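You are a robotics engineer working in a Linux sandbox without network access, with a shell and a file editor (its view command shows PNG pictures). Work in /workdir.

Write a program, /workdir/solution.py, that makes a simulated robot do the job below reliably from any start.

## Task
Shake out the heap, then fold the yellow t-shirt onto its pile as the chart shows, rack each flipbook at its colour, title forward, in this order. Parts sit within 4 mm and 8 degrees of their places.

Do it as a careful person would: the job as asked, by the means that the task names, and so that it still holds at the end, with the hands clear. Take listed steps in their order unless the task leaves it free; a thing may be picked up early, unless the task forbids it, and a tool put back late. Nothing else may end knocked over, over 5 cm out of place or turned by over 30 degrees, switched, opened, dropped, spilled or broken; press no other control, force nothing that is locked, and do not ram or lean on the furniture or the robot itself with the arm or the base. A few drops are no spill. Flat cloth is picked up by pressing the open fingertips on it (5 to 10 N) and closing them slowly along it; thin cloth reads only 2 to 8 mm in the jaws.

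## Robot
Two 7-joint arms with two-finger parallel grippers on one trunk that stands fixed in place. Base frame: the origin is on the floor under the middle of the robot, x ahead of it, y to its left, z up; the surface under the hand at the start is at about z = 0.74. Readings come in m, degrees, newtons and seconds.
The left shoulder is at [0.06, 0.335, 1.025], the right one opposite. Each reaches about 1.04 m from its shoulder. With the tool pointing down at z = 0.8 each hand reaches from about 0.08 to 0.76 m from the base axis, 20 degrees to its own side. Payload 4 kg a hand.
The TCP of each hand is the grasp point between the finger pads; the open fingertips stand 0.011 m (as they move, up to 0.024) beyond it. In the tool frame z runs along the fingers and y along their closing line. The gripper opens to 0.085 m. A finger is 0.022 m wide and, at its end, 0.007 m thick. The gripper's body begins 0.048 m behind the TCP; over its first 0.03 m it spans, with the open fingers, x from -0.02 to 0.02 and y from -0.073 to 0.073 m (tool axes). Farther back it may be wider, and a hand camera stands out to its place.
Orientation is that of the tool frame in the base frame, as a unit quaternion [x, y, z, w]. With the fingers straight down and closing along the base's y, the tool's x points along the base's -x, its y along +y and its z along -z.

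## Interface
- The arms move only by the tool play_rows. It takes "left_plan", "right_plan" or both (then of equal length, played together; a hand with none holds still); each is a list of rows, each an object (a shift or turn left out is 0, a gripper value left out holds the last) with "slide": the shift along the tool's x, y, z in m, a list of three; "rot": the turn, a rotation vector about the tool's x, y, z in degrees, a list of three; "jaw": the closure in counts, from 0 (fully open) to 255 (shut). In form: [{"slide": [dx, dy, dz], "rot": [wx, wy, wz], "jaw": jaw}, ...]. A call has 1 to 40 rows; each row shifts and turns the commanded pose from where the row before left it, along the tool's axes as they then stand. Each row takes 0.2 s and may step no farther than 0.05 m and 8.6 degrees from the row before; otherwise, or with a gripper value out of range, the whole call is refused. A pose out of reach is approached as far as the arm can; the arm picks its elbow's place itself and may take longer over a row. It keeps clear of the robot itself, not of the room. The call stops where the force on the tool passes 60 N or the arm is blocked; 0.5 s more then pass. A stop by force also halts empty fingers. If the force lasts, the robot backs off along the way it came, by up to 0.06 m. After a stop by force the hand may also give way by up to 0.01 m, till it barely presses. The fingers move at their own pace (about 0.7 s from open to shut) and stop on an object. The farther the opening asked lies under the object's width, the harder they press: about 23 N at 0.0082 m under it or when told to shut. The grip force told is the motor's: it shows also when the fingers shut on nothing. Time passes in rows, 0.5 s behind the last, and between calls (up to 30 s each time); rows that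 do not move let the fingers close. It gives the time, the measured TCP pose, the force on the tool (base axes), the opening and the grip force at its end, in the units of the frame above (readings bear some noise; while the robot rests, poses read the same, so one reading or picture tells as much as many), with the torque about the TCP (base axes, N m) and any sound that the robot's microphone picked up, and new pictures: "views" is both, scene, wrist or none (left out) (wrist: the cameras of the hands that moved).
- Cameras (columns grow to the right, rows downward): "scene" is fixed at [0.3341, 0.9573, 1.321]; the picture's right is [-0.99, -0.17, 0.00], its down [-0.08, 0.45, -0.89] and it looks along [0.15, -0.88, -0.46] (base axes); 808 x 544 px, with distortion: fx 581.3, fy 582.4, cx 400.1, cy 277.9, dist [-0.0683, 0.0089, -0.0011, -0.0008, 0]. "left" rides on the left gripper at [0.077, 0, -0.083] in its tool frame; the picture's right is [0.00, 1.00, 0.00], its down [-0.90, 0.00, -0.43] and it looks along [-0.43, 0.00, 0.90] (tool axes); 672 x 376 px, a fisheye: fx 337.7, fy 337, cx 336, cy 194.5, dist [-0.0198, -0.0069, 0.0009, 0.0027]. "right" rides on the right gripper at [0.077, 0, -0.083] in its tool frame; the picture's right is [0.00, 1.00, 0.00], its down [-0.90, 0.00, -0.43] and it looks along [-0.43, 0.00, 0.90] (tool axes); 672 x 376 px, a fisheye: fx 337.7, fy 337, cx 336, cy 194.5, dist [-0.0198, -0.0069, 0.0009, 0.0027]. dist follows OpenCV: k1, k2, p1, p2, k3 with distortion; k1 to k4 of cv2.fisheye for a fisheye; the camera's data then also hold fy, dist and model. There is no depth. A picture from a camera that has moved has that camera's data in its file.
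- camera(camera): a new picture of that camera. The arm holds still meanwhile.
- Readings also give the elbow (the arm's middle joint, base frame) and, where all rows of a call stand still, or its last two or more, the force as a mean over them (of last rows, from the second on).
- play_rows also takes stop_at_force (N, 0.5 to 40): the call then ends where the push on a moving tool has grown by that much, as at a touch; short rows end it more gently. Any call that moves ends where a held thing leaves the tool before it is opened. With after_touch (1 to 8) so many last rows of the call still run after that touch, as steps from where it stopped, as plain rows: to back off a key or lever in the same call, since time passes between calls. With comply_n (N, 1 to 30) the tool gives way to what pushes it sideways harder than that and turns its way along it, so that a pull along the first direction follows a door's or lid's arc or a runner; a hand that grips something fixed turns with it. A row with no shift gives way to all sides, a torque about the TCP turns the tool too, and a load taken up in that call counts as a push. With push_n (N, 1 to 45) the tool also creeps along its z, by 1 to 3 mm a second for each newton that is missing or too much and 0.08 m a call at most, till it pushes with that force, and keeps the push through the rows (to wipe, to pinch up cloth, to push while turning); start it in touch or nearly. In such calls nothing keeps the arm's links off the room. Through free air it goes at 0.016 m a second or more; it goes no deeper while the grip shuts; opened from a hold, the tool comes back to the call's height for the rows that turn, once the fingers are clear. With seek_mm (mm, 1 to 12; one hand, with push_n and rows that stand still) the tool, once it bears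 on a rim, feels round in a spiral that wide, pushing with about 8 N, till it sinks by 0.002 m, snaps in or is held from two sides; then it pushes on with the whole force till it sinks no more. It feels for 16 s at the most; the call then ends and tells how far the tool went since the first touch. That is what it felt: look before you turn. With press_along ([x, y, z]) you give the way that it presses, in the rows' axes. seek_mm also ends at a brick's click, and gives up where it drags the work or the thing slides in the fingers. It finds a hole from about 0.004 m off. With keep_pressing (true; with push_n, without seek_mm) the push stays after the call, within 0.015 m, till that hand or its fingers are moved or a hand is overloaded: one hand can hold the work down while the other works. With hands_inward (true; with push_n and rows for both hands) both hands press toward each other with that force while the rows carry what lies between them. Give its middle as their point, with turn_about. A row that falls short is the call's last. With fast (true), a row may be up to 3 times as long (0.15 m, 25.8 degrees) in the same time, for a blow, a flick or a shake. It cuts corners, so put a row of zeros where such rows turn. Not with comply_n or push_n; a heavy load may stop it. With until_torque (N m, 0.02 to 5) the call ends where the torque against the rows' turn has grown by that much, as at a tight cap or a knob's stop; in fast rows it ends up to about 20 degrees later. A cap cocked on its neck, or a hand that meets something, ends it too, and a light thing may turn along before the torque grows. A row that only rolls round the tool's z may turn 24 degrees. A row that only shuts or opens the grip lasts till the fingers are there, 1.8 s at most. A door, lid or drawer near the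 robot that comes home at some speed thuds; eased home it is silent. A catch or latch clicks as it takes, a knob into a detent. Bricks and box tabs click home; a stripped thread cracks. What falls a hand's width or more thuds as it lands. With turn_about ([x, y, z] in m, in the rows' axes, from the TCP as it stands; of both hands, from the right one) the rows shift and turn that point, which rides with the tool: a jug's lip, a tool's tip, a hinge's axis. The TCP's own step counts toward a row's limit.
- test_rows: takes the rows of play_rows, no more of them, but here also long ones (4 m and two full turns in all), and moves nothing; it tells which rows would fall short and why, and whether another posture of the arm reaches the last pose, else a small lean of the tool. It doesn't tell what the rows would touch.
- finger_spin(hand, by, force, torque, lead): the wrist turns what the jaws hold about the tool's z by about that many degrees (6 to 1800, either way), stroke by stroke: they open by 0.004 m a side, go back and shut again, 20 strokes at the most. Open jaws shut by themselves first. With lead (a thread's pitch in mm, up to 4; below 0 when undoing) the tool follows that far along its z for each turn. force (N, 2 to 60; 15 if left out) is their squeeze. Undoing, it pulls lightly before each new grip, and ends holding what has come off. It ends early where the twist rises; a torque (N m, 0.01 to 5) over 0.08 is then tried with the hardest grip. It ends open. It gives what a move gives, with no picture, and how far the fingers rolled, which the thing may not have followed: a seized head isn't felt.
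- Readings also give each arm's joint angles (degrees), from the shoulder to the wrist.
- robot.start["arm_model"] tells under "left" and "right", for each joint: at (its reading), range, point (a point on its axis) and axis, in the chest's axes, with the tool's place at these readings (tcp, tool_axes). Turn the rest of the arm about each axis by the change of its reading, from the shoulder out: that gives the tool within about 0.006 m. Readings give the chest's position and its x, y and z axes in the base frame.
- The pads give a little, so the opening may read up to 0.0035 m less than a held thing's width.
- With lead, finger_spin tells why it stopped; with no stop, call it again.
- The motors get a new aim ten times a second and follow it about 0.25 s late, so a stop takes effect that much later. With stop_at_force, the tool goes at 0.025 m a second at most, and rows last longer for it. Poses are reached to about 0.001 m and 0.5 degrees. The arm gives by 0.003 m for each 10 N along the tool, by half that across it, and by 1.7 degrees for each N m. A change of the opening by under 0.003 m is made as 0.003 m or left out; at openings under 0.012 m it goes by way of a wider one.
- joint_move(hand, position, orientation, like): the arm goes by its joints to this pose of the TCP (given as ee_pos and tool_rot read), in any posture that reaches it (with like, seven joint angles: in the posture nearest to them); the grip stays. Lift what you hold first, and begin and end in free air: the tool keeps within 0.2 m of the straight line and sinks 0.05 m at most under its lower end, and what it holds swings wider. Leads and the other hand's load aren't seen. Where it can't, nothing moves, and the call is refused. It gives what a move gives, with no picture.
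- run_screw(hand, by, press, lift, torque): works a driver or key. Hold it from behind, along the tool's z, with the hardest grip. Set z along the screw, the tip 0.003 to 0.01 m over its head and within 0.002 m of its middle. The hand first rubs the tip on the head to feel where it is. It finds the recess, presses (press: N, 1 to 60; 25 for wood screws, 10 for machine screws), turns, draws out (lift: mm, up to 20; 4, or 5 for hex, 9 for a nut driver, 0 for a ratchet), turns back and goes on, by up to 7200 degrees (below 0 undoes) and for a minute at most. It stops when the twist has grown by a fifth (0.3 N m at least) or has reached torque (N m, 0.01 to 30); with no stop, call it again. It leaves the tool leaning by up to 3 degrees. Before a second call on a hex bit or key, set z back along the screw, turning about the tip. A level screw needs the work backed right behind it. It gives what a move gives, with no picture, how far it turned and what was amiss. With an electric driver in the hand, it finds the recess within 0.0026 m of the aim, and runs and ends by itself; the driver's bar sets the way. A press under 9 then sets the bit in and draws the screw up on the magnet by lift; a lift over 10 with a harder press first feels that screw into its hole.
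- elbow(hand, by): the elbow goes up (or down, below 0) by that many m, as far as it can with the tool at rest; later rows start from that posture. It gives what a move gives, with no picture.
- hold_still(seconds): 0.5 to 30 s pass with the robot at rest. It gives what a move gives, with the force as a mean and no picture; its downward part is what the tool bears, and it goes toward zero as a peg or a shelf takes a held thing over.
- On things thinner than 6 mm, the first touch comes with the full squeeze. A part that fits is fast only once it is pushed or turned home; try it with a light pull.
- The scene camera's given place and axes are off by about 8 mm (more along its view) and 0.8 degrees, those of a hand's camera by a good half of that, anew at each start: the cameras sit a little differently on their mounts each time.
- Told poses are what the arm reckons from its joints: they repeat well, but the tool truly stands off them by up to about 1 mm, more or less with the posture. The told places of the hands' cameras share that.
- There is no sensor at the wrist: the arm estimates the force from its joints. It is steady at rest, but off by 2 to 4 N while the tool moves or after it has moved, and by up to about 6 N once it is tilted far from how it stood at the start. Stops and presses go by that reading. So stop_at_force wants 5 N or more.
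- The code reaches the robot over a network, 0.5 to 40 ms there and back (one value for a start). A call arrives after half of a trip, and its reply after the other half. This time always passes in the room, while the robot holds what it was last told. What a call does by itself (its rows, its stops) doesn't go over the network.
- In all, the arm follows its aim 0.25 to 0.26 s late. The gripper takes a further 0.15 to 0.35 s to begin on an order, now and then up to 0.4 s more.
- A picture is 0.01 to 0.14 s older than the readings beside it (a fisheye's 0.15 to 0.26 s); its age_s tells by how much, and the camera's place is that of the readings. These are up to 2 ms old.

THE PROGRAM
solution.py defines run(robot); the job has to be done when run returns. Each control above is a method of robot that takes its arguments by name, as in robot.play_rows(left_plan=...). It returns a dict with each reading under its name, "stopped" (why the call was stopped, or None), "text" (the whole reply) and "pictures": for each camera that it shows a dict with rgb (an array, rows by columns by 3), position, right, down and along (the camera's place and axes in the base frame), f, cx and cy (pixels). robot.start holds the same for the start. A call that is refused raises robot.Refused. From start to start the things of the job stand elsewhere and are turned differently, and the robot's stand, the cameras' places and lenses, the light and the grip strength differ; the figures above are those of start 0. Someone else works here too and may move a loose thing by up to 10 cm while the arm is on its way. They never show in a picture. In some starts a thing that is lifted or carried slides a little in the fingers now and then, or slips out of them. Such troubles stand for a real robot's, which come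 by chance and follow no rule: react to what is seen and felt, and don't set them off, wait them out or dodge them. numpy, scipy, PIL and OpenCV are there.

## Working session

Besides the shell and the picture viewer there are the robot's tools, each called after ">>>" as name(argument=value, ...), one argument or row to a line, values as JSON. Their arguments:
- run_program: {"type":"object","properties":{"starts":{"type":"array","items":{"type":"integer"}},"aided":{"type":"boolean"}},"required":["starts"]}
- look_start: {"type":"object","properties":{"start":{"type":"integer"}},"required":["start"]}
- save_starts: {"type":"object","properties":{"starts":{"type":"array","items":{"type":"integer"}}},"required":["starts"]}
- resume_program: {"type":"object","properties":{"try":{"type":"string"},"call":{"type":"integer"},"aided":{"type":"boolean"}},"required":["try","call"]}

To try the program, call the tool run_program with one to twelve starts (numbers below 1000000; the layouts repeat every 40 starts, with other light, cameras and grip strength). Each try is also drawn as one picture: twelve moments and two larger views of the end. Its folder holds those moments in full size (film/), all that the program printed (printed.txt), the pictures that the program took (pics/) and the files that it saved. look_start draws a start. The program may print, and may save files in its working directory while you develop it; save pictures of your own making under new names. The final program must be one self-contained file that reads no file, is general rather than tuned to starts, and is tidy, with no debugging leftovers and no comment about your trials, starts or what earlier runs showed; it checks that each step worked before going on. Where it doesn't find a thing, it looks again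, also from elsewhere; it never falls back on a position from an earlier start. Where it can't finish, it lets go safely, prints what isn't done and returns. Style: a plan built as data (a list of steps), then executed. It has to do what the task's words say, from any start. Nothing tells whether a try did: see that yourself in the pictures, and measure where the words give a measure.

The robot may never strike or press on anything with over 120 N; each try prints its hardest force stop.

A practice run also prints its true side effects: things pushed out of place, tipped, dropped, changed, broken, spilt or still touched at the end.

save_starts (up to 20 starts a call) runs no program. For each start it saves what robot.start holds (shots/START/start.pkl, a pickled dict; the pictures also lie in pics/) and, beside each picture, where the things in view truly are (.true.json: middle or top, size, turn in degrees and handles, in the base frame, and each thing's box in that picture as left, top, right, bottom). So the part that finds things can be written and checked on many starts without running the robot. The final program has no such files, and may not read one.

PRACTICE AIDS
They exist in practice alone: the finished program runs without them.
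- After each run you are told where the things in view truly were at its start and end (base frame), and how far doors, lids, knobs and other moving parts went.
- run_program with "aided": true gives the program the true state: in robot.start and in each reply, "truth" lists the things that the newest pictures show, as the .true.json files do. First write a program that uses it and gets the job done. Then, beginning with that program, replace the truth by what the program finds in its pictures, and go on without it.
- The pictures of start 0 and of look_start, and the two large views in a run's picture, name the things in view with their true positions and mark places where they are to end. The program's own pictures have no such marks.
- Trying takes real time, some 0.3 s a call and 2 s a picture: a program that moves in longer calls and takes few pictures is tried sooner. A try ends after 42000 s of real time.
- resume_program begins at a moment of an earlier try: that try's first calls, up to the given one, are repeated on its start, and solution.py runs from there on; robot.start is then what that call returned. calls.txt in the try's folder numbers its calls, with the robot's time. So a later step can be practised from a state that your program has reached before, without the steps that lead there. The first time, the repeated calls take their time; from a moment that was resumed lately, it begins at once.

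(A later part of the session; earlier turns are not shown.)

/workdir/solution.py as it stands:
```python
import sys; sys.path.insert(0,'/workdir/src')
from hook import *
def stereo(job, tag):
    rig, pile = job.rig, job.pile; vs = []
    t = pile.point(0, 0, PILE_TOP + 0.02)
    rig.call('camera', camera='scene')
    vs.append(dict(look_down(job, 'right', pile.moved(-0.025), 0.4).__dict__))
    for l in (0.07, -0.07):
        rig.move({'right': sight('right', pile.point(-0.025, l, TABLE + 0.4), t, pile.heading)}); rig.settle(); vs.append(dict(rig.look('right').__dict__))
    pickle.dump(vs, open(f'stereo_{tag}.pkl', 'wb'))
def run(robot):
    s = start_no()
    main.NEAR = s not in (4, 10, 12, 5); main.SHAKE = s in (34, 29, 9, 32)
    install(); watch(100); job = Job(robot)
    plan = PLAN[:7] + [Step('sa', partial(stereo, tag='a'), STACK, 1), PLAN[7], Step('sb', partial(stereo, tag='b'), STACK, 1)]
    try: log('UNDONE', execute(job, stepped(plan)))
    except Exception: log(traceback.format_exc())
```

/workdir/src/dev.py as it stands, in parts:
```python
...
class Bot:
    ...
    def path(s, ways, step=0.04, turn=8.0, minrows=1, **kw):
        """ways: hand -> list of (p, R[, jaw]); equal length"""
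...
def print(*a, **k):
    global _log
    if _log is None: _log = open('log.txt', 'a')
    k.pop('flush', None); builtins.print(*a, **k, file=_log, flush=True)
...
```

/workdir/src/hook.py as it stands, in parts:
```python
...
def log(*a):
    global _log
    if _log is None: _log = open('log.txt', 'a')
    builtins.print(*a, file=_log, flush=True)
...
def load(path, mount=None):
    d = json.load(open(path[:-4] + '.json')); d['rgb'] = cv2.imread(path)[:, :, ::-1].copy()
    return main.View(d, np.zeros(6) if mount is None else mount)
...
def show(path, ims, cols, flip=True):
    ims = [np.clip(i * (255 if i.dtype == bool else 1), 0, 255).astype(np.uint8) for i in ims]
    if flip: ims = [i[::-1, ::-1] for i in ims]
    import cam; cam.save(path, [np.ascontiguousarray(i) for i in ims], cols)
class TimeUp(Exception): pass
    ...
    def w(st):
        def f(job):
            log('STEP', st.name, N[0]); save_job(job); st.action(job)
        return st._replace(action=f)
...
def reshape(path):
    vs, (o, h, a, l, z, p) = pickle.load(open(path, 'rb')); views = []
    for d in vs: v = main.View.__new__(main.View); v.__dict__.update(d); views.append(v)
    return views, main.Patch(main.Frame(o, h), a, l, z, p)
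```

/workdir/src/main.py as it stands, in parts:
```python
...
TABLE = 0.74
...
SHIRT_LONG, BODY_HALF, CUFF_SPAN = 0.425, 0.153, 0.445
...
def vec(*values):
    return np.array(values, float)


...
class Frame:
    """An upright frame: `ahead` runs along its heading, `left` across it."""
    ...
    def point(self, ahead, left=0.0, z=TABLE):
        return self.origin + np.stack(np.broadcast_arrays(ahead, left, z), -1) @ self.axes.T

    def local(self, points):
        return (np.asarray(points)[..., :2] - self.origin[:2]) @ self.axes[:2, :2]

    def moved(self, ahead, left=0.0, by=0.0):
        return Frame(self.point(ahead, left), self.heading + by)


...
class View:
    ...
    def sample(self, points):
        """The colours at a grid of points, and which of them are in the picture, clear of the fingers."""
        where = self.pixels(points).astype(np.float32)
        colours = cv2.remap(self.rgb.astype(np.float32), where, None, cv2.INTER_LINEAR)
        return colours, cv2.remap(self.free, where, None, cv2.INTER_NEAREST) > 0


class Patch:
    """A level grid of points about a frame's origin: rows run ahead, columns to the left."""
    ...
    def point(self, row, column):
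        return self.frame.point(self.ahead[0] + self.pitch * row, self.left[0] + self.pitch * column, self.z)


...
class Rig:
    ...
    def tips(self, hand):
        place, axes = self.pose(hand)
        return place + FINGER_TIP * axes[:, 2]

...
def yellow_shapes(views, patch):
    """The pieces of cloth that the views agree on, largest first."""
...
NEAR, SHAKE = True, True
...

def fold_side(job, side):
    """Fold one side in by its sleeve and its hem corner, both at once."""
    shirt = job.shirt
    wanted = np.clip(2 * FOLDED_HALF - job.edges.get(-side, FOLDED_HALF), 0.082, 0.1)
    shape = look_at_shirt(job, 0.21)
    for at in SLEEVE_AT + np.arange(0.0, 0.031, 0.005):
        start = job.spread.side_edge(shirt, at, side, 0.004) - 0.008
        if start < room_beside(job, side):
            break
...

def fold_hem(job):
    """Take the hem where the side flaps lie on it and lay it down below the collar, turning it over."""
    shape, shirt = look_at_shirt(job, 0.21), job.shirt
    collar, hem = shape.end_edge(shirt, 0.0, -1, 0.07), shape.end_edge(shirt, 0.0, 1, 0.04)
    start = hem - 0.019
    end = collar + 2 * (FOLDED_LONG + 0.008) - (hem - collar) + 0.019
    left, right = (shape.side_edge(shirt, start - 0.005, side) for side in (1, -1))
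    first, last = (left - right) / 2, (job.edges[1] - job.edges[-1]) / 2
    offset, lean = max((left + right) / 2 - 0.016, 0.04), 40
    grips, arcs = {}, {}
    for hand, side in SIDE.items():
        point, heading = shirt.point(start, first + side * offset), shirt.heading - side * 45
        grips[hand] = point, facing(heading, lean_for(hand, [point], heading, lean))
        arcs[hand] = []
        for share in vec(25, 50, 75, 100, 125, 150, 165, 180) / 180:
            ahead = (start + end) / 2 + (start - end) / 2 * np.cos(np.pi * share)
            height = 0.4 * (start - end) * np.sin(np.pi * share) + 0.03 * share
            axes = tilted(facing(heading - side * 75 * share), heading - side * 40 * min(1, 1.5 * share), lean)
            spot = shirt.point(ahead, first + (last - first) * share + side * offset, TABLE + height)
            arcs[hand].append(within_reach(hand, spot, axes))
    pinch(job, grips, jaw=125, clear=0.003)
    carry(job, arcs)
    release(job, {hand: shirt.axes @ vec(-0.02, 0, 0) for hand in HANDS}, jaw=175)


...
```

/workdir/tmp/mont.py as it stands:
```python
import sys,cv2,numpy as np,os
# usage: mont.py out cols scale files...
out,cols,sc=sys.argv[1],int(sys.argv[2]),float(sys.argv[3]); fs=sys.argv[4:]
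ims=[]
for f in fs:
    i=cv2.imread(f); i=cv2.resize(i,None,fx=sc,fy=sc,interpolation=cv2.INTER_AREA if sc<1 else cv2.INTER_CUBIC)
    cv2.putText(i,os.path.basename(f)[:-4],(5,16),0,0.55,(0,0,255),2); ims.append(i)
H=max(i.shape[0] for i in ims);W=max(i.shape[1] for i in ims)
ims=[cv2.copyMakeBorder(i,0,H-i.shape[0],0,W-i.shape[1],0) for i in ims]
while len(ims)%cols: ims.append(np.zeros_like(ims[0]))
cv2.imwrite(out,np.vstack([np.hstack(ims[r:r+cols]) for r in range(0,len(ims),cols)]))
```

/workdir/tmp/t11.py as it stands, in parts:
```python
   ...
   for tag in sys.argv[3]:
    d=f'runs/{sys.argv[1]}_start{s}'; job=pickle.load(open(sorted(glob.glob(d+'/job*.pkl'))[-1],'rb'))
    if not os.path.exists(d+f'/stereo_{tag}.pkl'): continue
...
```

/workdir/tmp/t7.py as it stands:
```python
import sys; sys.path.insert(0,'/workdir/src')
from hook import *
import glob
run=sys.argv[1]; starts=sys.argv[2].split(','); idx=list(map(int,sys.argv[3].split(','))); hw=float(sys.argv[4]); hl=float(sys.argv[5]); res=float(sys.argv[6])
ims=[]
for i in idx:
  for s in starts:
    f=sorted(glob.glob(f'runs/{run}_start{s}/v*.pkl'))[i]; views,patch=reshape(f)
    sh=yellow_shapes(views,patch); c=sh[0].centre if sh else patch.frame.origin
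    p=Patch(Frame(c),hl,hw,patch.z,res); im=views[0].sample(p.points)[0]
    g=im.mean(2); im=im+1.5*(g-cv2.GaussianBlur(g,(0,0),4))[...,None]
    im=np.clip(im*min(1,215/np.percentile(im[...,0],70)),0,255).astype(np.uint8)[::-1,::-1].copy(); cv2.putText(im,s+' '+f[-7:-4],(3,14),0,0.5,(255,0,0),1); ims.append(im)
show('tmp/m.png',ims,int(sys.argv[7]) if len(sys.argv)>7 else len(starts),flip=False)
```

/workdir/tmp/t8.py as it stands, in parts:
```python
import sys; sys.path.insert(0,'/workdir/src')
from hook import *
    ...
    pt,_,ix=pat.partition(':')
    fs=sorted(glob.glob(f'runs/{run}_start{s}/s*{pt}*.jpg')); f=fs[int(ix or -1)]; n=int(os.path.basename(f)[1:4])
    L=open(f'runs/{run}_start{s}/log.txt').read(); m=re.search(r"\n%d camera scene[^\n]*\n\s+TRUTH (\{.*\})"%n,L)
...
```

View /workdir/tmp/m1.png

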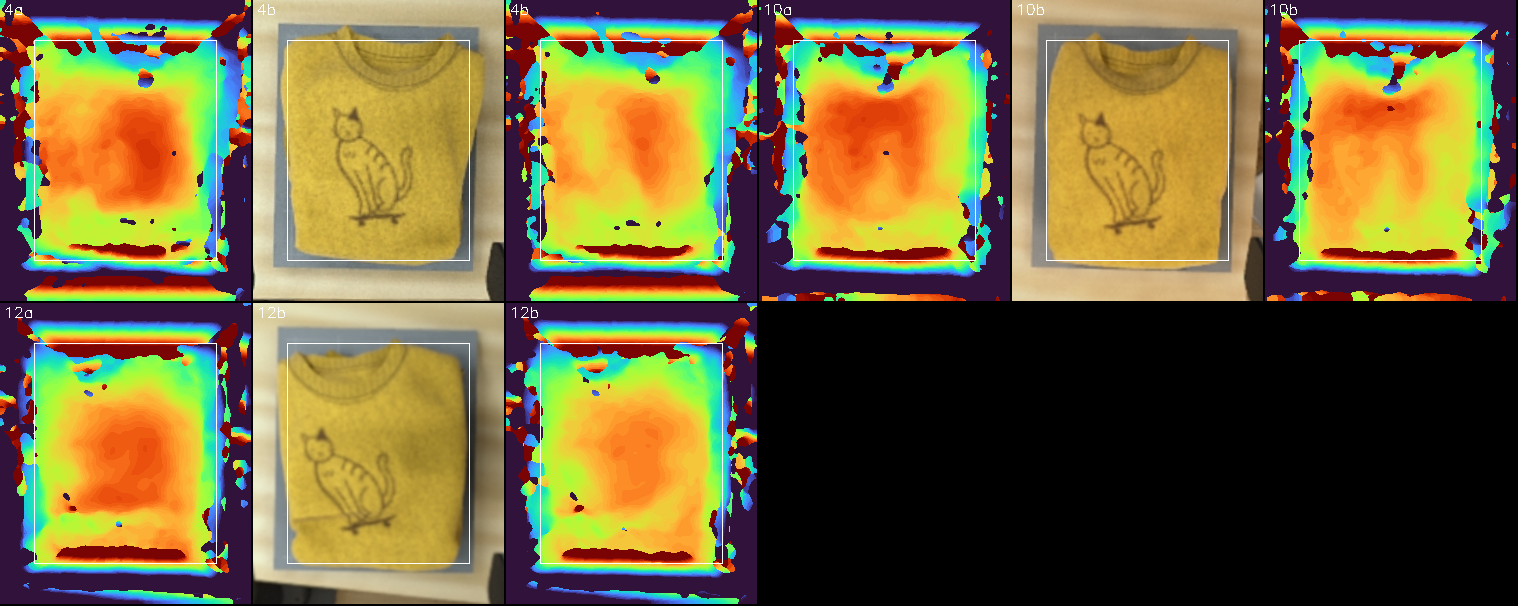

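View /workdir/tmp/m2.png

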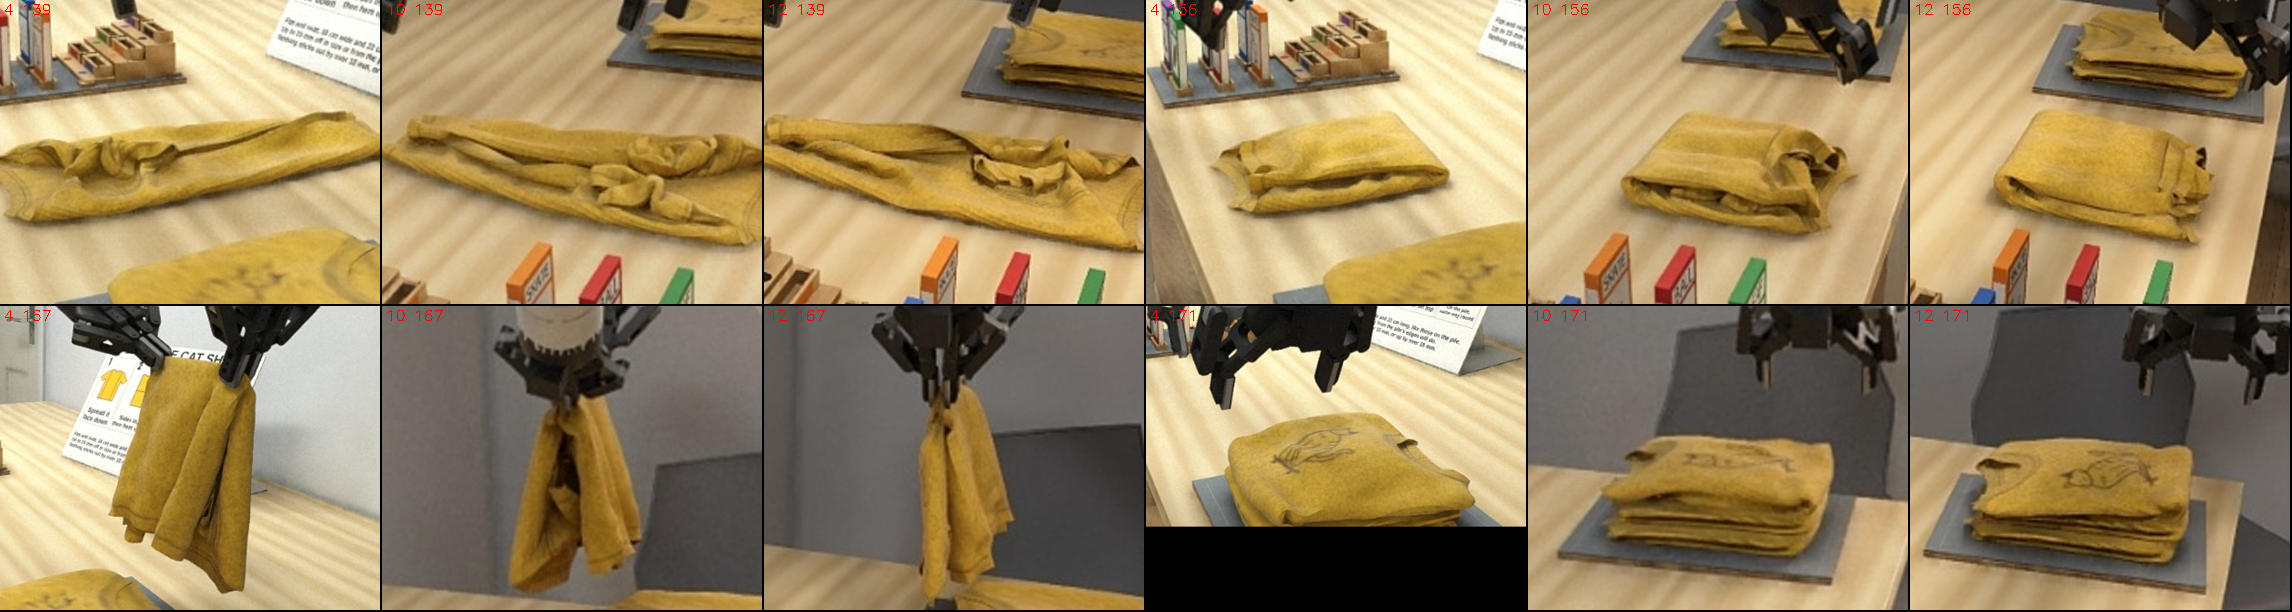

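```bash
cd /workdir; python3 tmp/t7.py 025 4,10,12 9,10,11 0.14 0.24 0.0012 9; cp tmp/m.png tmp/m1.png; grep -A48 "STEP turn the" runs/025_start12/log.txt | cut -c1-420 | sed -E "s/'corners.*'top_z'/top/" ; python3 tmp/t8.py 025 12,10 "stack_shirt_pinch:0,stack_shirt_carry:0" 0.2 450 4; cp tmp/m.png tmp/m2.png
```

```text
STEP turn the shirt over onto its pile 156
157 joint_move  travel<park<observe<look_at_shirt<stack_shirt t 299.2 real 19  
       r [ 0.4955 -0.3604  1.0641] F [0.7, 0.4, 1.4] op 0.0851 0.0 q [-5, 7, 0, 98, -2, 60, 6]
158 joint_move  travel<look_down<observe<look_at_shirt<stack_shirt t 310.3 real 29  
       l [0.3521 0.0042 1.0314] F [0.9, -0.1, -1.0] op 0.0851 0.0 q [62, 10, -1, 103, 27, 58, -77]
159 hold_still  settle<look_down<observe<look_at_shirt<stack_shirt t 311.3 real 3  
160 camera left look<look_down<observe<look_at_shirt<stack_shirt t 311.3 real 1  
       TRUTH {'centre': [0.419, -0.007, 0.757], top: 0.789, 'own_corners': [[0.317, -0.013, 0.748], [0.343, -0.025, 0.745], [0.402, -0.074, 0.763], [0.414, 0.015, 0.756]], 'lies_open': 0.24, 'neck': [0.315, 0.017, 0.742]}
packet [ 0.4078 -0.0017  0.    ] 0.11308794590844728 0.2042167157661035 0.17192466225115513 0.9401339653566466
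161 joint_move  travel<pinch<stack_shirt<execute<run t 321.0 real 29  
       l [0.4993 0.0665 0.914 ] F [0.8, -0.9, 1.2] op 0.0851 0.0 q [14, 30, -1, 100, -36, 48, 99]
162 joint_move  travel<pinch<stack_shirt<execute<run t 326.0 real 13  
       r [ 0.4982 -0.066   0.9146] F [0.2, 1.2, 1.8] op 0.0851 0.0 q [16, 30, -3, 98, -29, 48, 91]
163 play_rows  follow<pinch<stack_shirt<execute<run t 328.1 real 49  
       l [0.4974 0.0667 0.7716] F [-0.9, -2.4, 6.3] op 0.0391 1.5 q [9, 46, -9, 105, -46, 30, 116]
       r [ 0.4991 -0.0658  0.7737] F [-1.6, 0.9, 12.9] op 0.0395 1.7 q [11, 45, -9, 103, -36, 30, 104]
164 play_rows  jaws<pinch<stack_shirt<execute<run t 329.4 real 71  
       l [0.4989 0.0668 0.7736] F [0.9, -1.4, 8.7] op 0.0068 23.8 q [9, 46, -9, 105, -46, 30, 116]
       r [ 0.4999 -0.0665  0.7744] F [-0.4, 0.7, 11.9] op 0.0065 23.9 q [11, 45, -9, 104, -36, 29, 105]
165 camera scene stack_shirt<execute<run t 329.4 real 3  
       TRUTH {'centre': [0.429, -0.005, 0.753], top: 0.786, 'own_corners': [[0.332, -0.002, 0.746], [0.355, -0.024, 0.745], [0.413, -0.071, 0.762], [0.425, 0.017, 0.753]], 'lies_open': 0.23, 'neck': [0.324, 0.024, 0.742]}
166 play_rows  follow<carry<stack_shirt<execute<run t 334.2 real 201  
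       l [ 0.5283 -0.2432  1.0401] F [1.4, -1.7, -0.5] op 0.0068 24.0 q [43, 48, -1, 42, -18, 70, 44]
       r [ 0.5426 -0.3795  1.0383] F [-0.8, 3.7, 0.0] op 0.0055 23.6 q [-14, 31, 9, 71, -26, 91, 121]
167 camera scene stack_shirt<execute<run t 334.2 real 2  
       TRUTH {'centre': [0.527, -0.313, 0.931], top: 1.037, 'own_corners': [[0.509, -0.288, 0.828], [0.511, -0.342, 0.845], [0.513, -0.362, 0.872], [0.525, -0.286, 0.912]], 'lies_open': 0.1, 'neck': [0.534, -0.279, 0.818]}
168 play_rows  follow<stack_shirt<execute<run t 337.0 real 154  
       l [ 0.3185 -0.2674  0.8331] F [2.9, -0.8, 3.1] op 0.0072 23.5 q [59, 44, -4, 91, -22, 20, 42]
       r [ 0.3306 -0.4005  0.8311] F [2.1, 2.1, 5.1] op 0.0061 24.0 q [-28, 29, 10, 125, -30, 48, 157]
169 play_rows  jaws<release<stack_shirt<execute<run t 339.6 real 116  
       l [ 0.3164 -0.2676  0.8304] F [1.3, -0.4, 1.5] op 0.0319 0.2 q [60, 44, -4, 91, -22, 20, 41]
       r [ 0.3304 -0.4007  0.8312] F [-0.6, 1.6, 1.5] op 0.0319 0.0 q [-28, 29, 10, 125, -30, 48, 157]
170 play_rows  follow<release<stack_shirt<execute<run t 341.7 real 43  
       l [ 0.3041 -0.2636  0.9341] F [1.0, -1.6, 1.2] op 0.0851 0.0 q [64, 34, 1, 87, -19, 34, 35]
       r [ 0.32   -0.4067  0.9333] F [-0.3, 1.7, 0.7] op 0.0851 0.1 q [-27, 15, 12, 118, -22, 66, 147]
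171 camera scene stack_shirt<execute<run t 341.7 real 2  
       TRUTH {'centre': [0.397, -0.325, 0.807], top: 0.831, 'own_corners': [[0.49, -0.289, 0.796], [0.458, -0.346, 0.801], [0.45, -0.366, 0.801], [0.432, -0.297, 0.809]], 'lies_open': 0.26, 'neck': [0.504, -0.284, 0.792]}
172 joint_move  travel<park<stack_shirt<execute<run t 345.7 real 12  
       l [0.4974 0.4003 1.0638] F [1.6, 0.9, -0.4] op 0.0851 0.1 q [-8, 8, 4, 97, -4, 61, 13]
173 joint_move  travel<look_down<look_at_pile<stack_shirt<execute t 353.1 real 19  
       r [ 0.3499 -0.3317  1.0318] F [1.2, 0.0, 1.4] op 0.0851 0.1 q [-5, -19, 1, 130, -7, 44, 15]
174 hold_still  settle<look_down<look_at_pile<stack_shirt<execute t 354.1 real 2  
175 camera right look<look_down<look_at_pile<stack_shirt<execute t 354.1 real 1  
       TRUTH {'centre': [0.397, -0.325, 0.807], top: 0.831, 'own_corners': [[0.49, -0.289, 0.796], [0.458, -0.346, 0.801], [0.45, -0.366, 0.801], [0.432, -0.297, 0.809]], 'lies_open': 0.26, 'neck': [0.504, -0.284, 0.792]}
stacked [-0.113 -0.088] [0.111 0.099]
STEP sa 175
176 camera scene stereo<execute<run t 354.1 real 2  
       TRUTH {'centre': [0.397, -0.325, 0.807], top: 0.831, 'own_corners': [[0.49, -0.289, 0.796], [0.458, -0.346, 0.801], [0.45, -0.366, 0.801], [0.432, -0.297, 0.809]], 'lies_open': 0.26, 'neck': [0.504, -0.284, 0.792]}
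177 joint_move  travel<look_down<stereo<execute<run t 355.0 real 2  
```

View /workdir/tmp/m1.png

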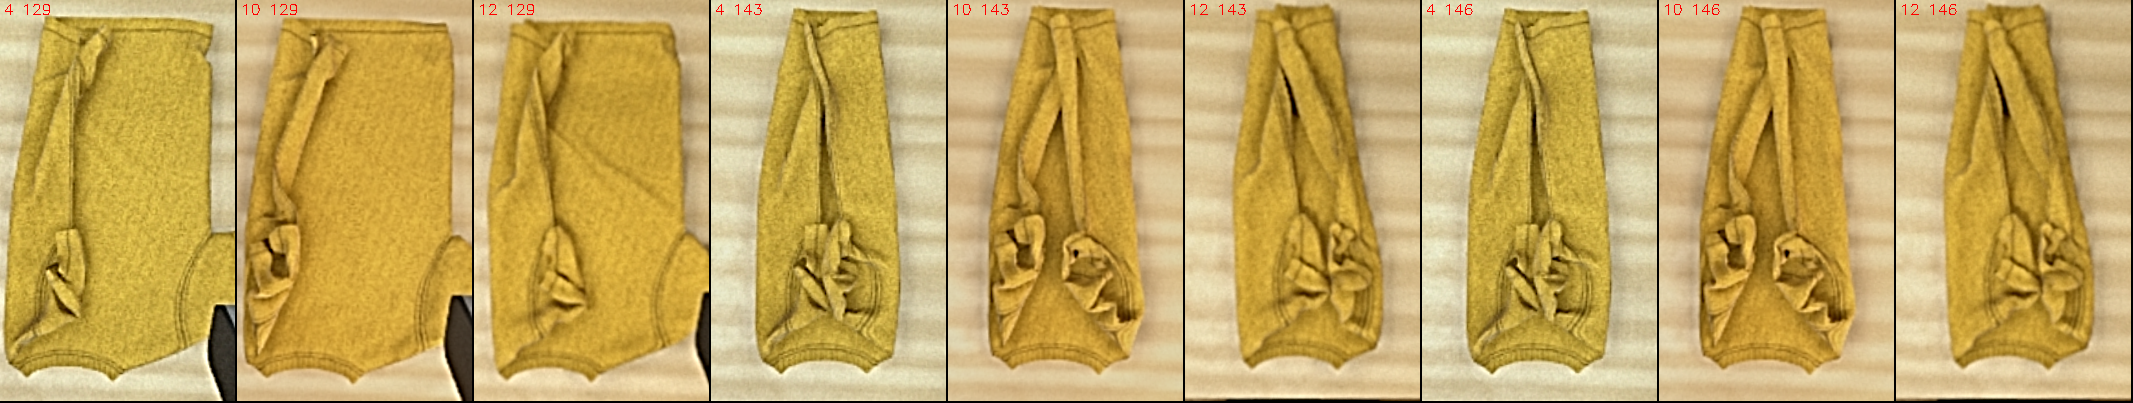

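View /workdir/tmp/m2.png

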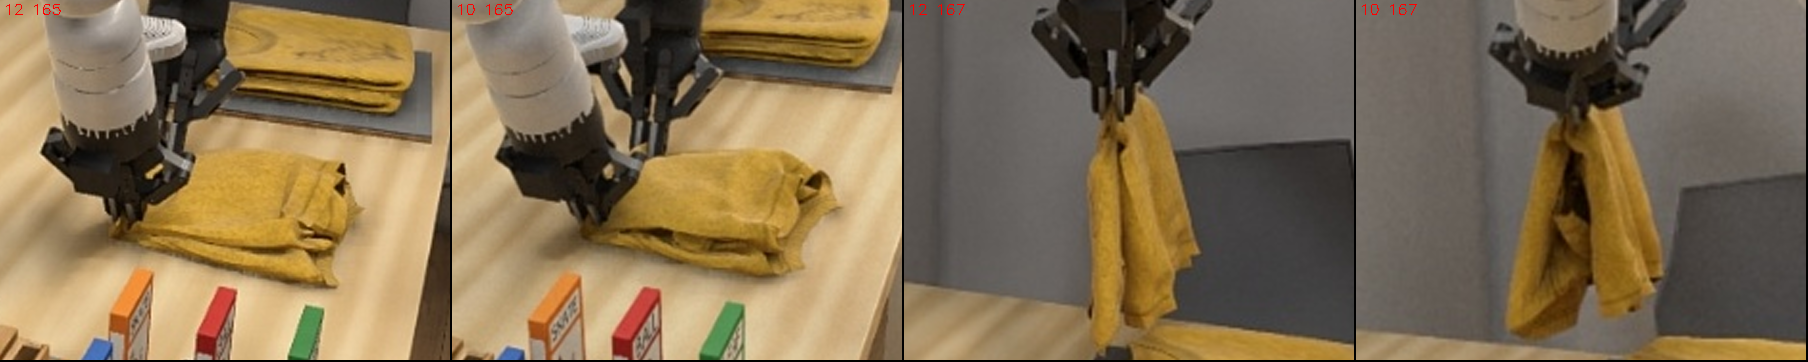

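```bash
cd /workdir; cat > tmp/t14.py <<'E'
import sys; sys.path.insert(0,'/workdir/src')
from hook import *
import glob,re
for a in sys.argv[1:]:
  run,ss=a.split(':')
  for s in ss.split(','):
    d=f'runs/{run}_start{s}'; L=open(d+'/log.txt').read(); job=pickle.load(open(sorted(glob.glob(d+'/job*.pkl'))[-1],'rb'))
    if 'STEP fold the left' not in L: continue
    L=L[L.rindex('STEP fold the left'):]; out=[]; last=None
    for m in re.finditer(r"\n(\d+) camera (\w+) ([^\n]*)\n\s+TRUTH (\{.*\})",L):
        t=eval(m.group(4)); n=vec(*t['neck']); onpile=abs(job['pile'].local(n)[1])<0.15
        l=(job['pile'] if onpile else job['shirt']).local(n); k=tuple(np.round(l*1000).astype(int).tolist())
        who=[w for w in m.group(3).split()[0].split('<') if w in('fold_side','fold_hem','stack_shirt')]
        if k!=last and who: out.append(f"{who[0][-4:]}{'P' if onpile else ''}{k}")
        last=k
    print(run,s,' '.join(out).replace(', ',','), re.findall(r'stacked (.*)',L))
E
python3 tmp/t14.py 023:1,13,2,28,31,6,7 024:7,0,13,39,3,28 025:4,10,12; python3 tmp/t7.py 025 4,10,12 12 0.14 0.15 0.0008 9; cp tmp/m.png tmp/m1.png;  python3 tmp/t8.py 025 4,10,12 "fold_hem_pinch:0,fold_hem_carry:0" 0.2 450 3; cp tmp/m.png tmp/m2.png; python3 tmp/mont.py tmp/m3.png 1 1 tmp/m1.png tmp/m2.png
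```

```text
023 1 side(8,8) side(10,10) side(10,9) side(12,-7) side(12,-6) _hem(20,-8) hirt(29,-6) hirtP(142,19) hirtP(102,21) ['[-0.121 -0.1  ] [0.116 0.104]']
023 13 side(9,1) side(9,0) _hem(12,3) _hem(13,3) hirt(21,6) hirtP(151,15) hirtP(110,11) ['[-0.122 -0.125] [0.123 0.111]']
023 2 side(9,9) side(9,10) side(10,6) _hem(11,7) _hem(12,9) hirt(21,7) hirtP(166,16) hirtP(106,23) ['[-0.126 -0.103] [0.116 0.112]']
023 28 side(13,8) side(13,7) side(13,5) _hem(21,0) _hem(21,1) hirt(31,5) hirtP(136,0) hirtP(100,-3) ['[-0.119 -0.102] [0.116 0.106]']
023 31 side(12,0) side(12,-1) side(13,-8) side(12,-8) _hem(16,-7) hirt(27,-3) hirtP(173,32) hirtP(100,23) ['[-0.124 -0.103] [0.115 0.107]']
023 6 side(12,4) side(14,-4) side(13,-3) side(14,-4) _hem(15,-4) hirt(24,-4) hirtP(142,7) hirtP(97,8) ['[-0.133 -0.098] [0.109 0.103]']
023 7 side(11,-1) side(9,-14) _hem(11,-13) hirt(20,-12) hirtP(142,-6) hirtP(118,-13) ['[-0.116 -0.111] [0.122 0.108]']
024 7 side(9,-3) side(11,0) side(11,1) side(13,-3) side(12,-2) _hem(21,-1) hirt(30,0) hirtP(152,-6) hirtP(94,-6) ['[-0.115 -0.098] [0.106 0.085]']
024 0 side(8,6) side(9,8) side(10,8) side(12,3) _hem(23,3) hirt(37,4) hirtP(140,19) hirtP(89,18) ['[-0.11  -0.084] [0.103 0.099]']
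024 13 side(9,6) side(12,11) side(13,12) side(14,8) _hem(21,5) _hem(21,4) hirt(29,4) hirtP(152,-25) hirtP(91,-26) ['[-0.136 -0.106] [0.109 0.087]']
024 39 side(11,0) side(13,3) side(16,-2) side(16,-1) _hem(23,2) hirt(33,3) hirtP(152,-2) hirtP(94,-1) ['[-0.134 -0.089] [0.105 0.089]']
024 3 side(6,1) side(8,4) side(9,4) side(11,0) side(11,1) _hem(20,-3) hirt(28,-4) hirtP(153,-28) hirtP(86,-35) ['[-0.122 -0.106] [0.109 0.086]']
024 28 side(13,1) side(14,3) side(14,2) side(16,-1) side(16,0) _hem(21,3) hirt(30,3) hirtP(175,-5) hirtP(92,-15) ['[-0.12  -0.093] [0.112 0.086]']
025 4 side(8,3) side(15,12) side(14,11) side(15,-5) _hem(22,-2) hirt(31,-4) hirtP(147,-6) hirtP(108,-16) ['[-0.111 -0.105] [0.122 0.096]']
025 10 side(12,-4) side(14,-1) side(17,-6) _hem(24,-7) hirt(35,1) hirtP(145,7) hirtP(102,-4) ['[-0.116 -0.093] [0.114 0.09 ]']
025 12 side(13,7) side(19,16) side(17,16) side(19,12) _hem(28,13) _hem(30,16) hirt(39,23) hirtP(129,33) hirtP(99,32) ['[-0.113 -0.088] [0.111 0.099]']
```

View /workdir/tmp/m1.png

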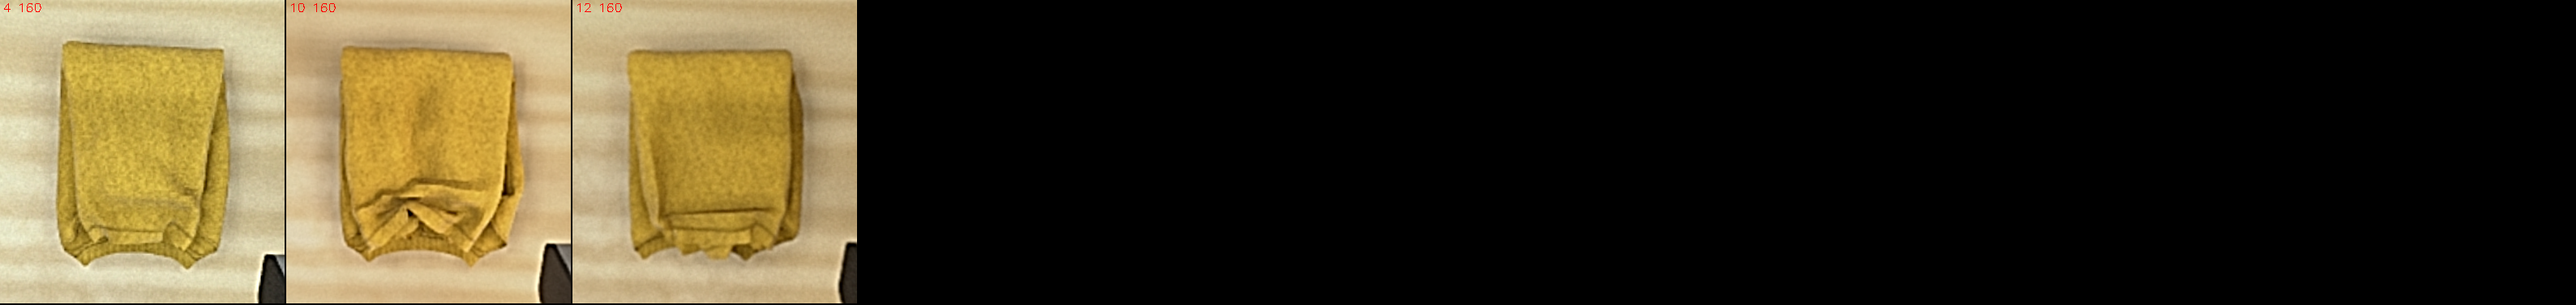

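View /workdir/tmp/m2.png

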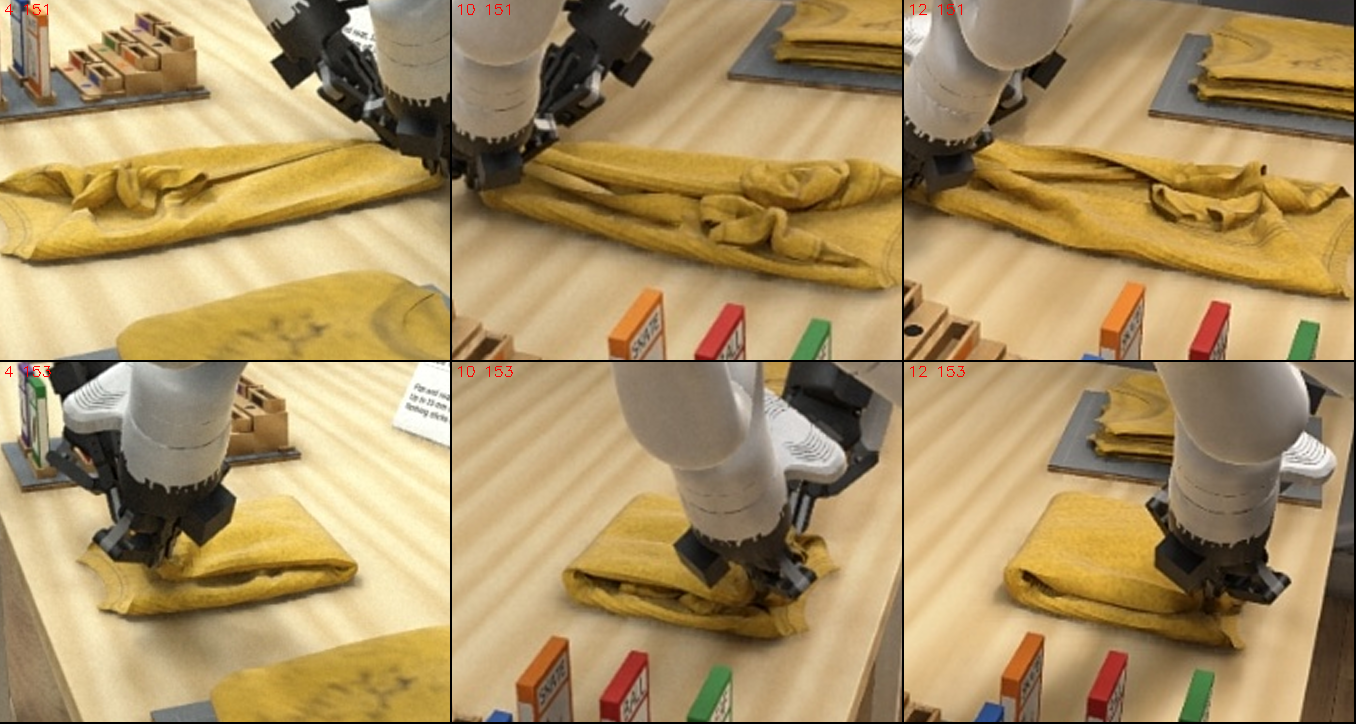

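```bash
cd /workdir
cat > tmp/t15.py <<'E'
import sys; sys.path.insert(0,'/workdir/src')
from hook import *
import glob,re
main.print=lambda *a:None
def fit(shape, headings, depth):
    fits = []
    for heading in headings:
        frame = Frame(shape.centre, heading)
        ahead, left = frame.local(shape.outline).T
        front = np.median(ahead[ahead > ahead.max() - 0.025])
        end = ahead > front - depth
        middle, half = (left[end].max() + left[end].min()) / 2, np.ptp(left[end]) / 2
        miss = np.minimum(np.abs(ahead[end] - front), np.abs(np.abs(left[end] - middle) - BODY_HALF))
        fits.append((np.sqrt(np.mean(miss ** 2)) + 0.3 * abs(half - BODY_HALF), frame.moved(front, middle)))
    return min(fits, key=lambda fit: fit[0])
ims=[]
for d in sorted(glob.glob('runs/02[34]_*'))+[f'runs/025_start{s}' for s in (4,10,12,5)]:
    L=open(d+'/log.txt').read(); job=pickle.load(open(sorted(glob.glob(d+'/job*.pkl'))[-1],'rb'))
    rel=[int(os.path.basename(f)[1:4]) for f in sorted(glob.glob(d+'/s*hang_and_lay_release.jpg'))]
    vs=[int(f[-7:-4]) for f in sorted(glob.glob(d+'/v*.pkl'))]
    for r in rel:
        v=[x for x in vs if x>r]
        if not v: continue
        sh=yellow_shapes(*reshape(d+'/v%03d.pkl'%v[0]))[0]; w=job['work']
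        m9,h9=fit(sh,w.heading+np.arange(-14,15,2),0.09); m15,h=fit(sh,w.heading+np.arange(-14,15,2),0.16)
        gaps=[np.linalg.norm((sh.outline-h.point(0,s*0.157))[:,:2],axis=1).min() for s in (1,-1)]
        l=h.local(sh.outline); straight=np.ptp(l[np.abs(l[:,0])<0.008,1])
        print(d[5:],v[0],'m9 %.3f m16 %.3f'%(m9,m15),'gaps',np.round(gaps,3),'area %.3f'%sh.area,'hd %d'%(h.heading-w.heading),'straight %.2f'%straight, 'front %.3f'%w.local(h.origin)[0])
        p=Patch(w.moved(0.23),0.22,0.26,TABLE,0.003); im=np.clip(sh.views[0].sample(p.points)[0],0,255).astype(np.uint8)[::-1,::-1].copy(); cv2.putText(im,d[7]+':'+d[14:]+'@%d'%v[0],(3,12),0,0.4,(255,0,0),1); ims.append(im)
show('tmp/m.png',ims,9,flip=False)
E
python3 tmp/t15.py
```

```text
023_start1 85 m9 0.007 m16 0.008 gaps [0.001 0.006] area 0.098 hd -10 straight 0.31 front 0.388
023_start13 85 m9 0.007 m16 0.008 gaps [0.001 0.007] area 0.101 hd -4 straight 0.31 front 0.382
023_start2 85 m9 0.007 m16 0.007 gaps [0.001 0.002] area 0.102 hd -6 straight 0.32 front 0.396
023_start28 85 m9 0.006 m16 0.007 gaps [0.003 0.009] area 0.097 hd -6 straight 0.30 front 0.376
023_start31 85 m9 0.005 m16 0.007 gaps [0.003 0.008] area 0.099 hd -6 straight 0.31 front 0.393
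023_start6 85 m9 0.007 m16 0.009 gaps [0.008 0.004] area 0.100 hd -4 straight 0.30 front 0.388
023_start7 85 m9 0.006 m16 0.008 gaps [0.    0.012] area 0.101 hd 0 straight 0.30 front 0.376
024_start0 86 m9 0.007 m16 0.008 gaps [0.002 0.001] area 0.099 hd -2 straight 0.32 front 0.389
024_start13 86 m9 0.006 m16 0.007 gaps [0.003 0.006] area 0.100 hd -8 straight 0.31 front 0.389
024_start19 86 m9 0.006 m16 0.007 gaps [0.004 0.002] area 0.100 hd -6 straight 0.31 front 0.391
024_start19 207 m9 0.048 m16 0.042 gaps [0.092 0.091] area 0.062 hd -14 straight 0.05 front 0.297
024_start19 233 m9 0.025 m16 0.025 gaps [0.041 0.076] area 0.067 hd -14 straight 0.15 front 0.317
024_start19 267 m9 0.016 m16 0.022 gaps [0.068 0.006] area 0.073 hd 14 straight 0.16 front 0.308
024_start19 293 m9 0.004 m16 0.004 gaps [0.007 0.002] area 0.088 hd -2 straight 0.31 front 0.365
024_start2 86 m9 0.017 m16 0.022 gaps [0.002 0.075] area 0.086 hd -6 straight 0.19 front 0.376
024_start2 112 m9 0.019 m16 0.016 gaps [0.013 0.064] area 0.084 hd -8 straight 0.21 front 0.375
024_start2 146 m9 0.018 m16 0.026 gaps [0.005 0.091] area 0.088 hd -12 straight 0.14 front 0.332
024_start2 172 m9 0.008 m16 0.008 gaps [0.009 0.001] area 0.093 hd -10 straight 0.31 front 0.344
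024_start2 226 m9 0.039 m16 0.038 gaps [0.041 0.081] area 0.068 hd -14 straight 0.13 front 0.309
024_start22 86 m9 0.007 m16 0.008 gaps [0.019 0.007] area 0.098 hd 0 straight 0.29 front 0.388
024_start28 86 m9 0.008 m16 0.008 gaps [0.002 0.004] area 0.100 hd -2 straight 0.32 front 0.380
024_start3 86 m9 0.006 m16 0.007 gaps [0.003 0.007] area 0.098 hd -1 straight 0.31 front 0.388
024_start31 86 m9 0.007 m16 0.008 gaps [0.015 0.003] area 0.098 hd -4 straight 0.30 front 0.383
024_start31 199 m9 0.026 m16 0.043 gaps [0.058 0.007] area 0.065 hd -12 straight 0.21 front 0.295
024_start31 225 m9 0.014 m16 0.022 gaps [0.028 0.043] area 0.096 hd 14 straight 0.17 front 0.366
024_start31 319 m9 0.027 m16 0.067 gaps [0.015 0.013] area 0.045 hd -12 straight 0.25 front 0.200
024_start37 86 m9 0.029 m16 0.026 gaps [0.008 0.089] area 0.087 hd -12 straight 0.15 front 0.379
024_start37 112 m9 0.019 m16 0.016 gaps [0.016 0.059] area 0.084 hd -8 straight 0.21 front 0.346
024_start37 147 m9 0.016 m16 0.024 gaps [0.007 0.091] area 0.086 hd -8 straight 0.15 front 0.329
024_start37 173 m9 0.007 m16 0.007 gaps [0.027 0.001] area 0.094 hd -8 straight 0.28 front 0.339
024_start37 232 m9 0.023 m16 0.023 gaps [0.01  0.074] area 0.079 hd -14 straight 0.18 front 0.311
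024_start37 258 m9 0.048 m16 0.052 gaps [0.058 0.093] area 0.060 hd -14 straight 0.08 front 0.309
024_start39 86 m9 0.006 m16 0.008 gaps [0.001 0.006] area 0.098 hd -6 straight 0.31 front 0.383
024_start7 86 m9 0.006 m16 0.008 gaps [0.003 0.008] area 0.099 hd -4 straight 0.31 front 0.386
025_start4 86 m9 0.007 m16 0.008 gaps [0.003 0.002] area 0.100 hd -4 straight 0.32 front 0.395
025_start10 86 m9 0.007 m16 0.007 gaps [0.009 0.003] area 0.099 hd -2 straight 0.31 front 0.397
025_start12 86 m9 0.007 m16 0.008 gaps [0.008 0.004] area 0.100 hd -2 straight 0.31 front 0.386
025_start5 86 m9 0.007 m16 0.007 gaps [0.025 0.008] area 0.096 hd -2 straight 0.27 front 0.382
025_start5 189 m9 0.051 m16 0.047 gaps [0.094 0.103] area 0.086 hd 14 straight 0.05 front 0.357
025_start5 215 m9 0.020 m16 0.029 gaps [0.069 0.011] area 0.096 hd 14 straight 0.21 front 0.341
025_start5 241 m9 0.017 m16 0.025 gaps [0.073 0.004] area 0.098 hd 14 straight 0.19 front 0.361
```

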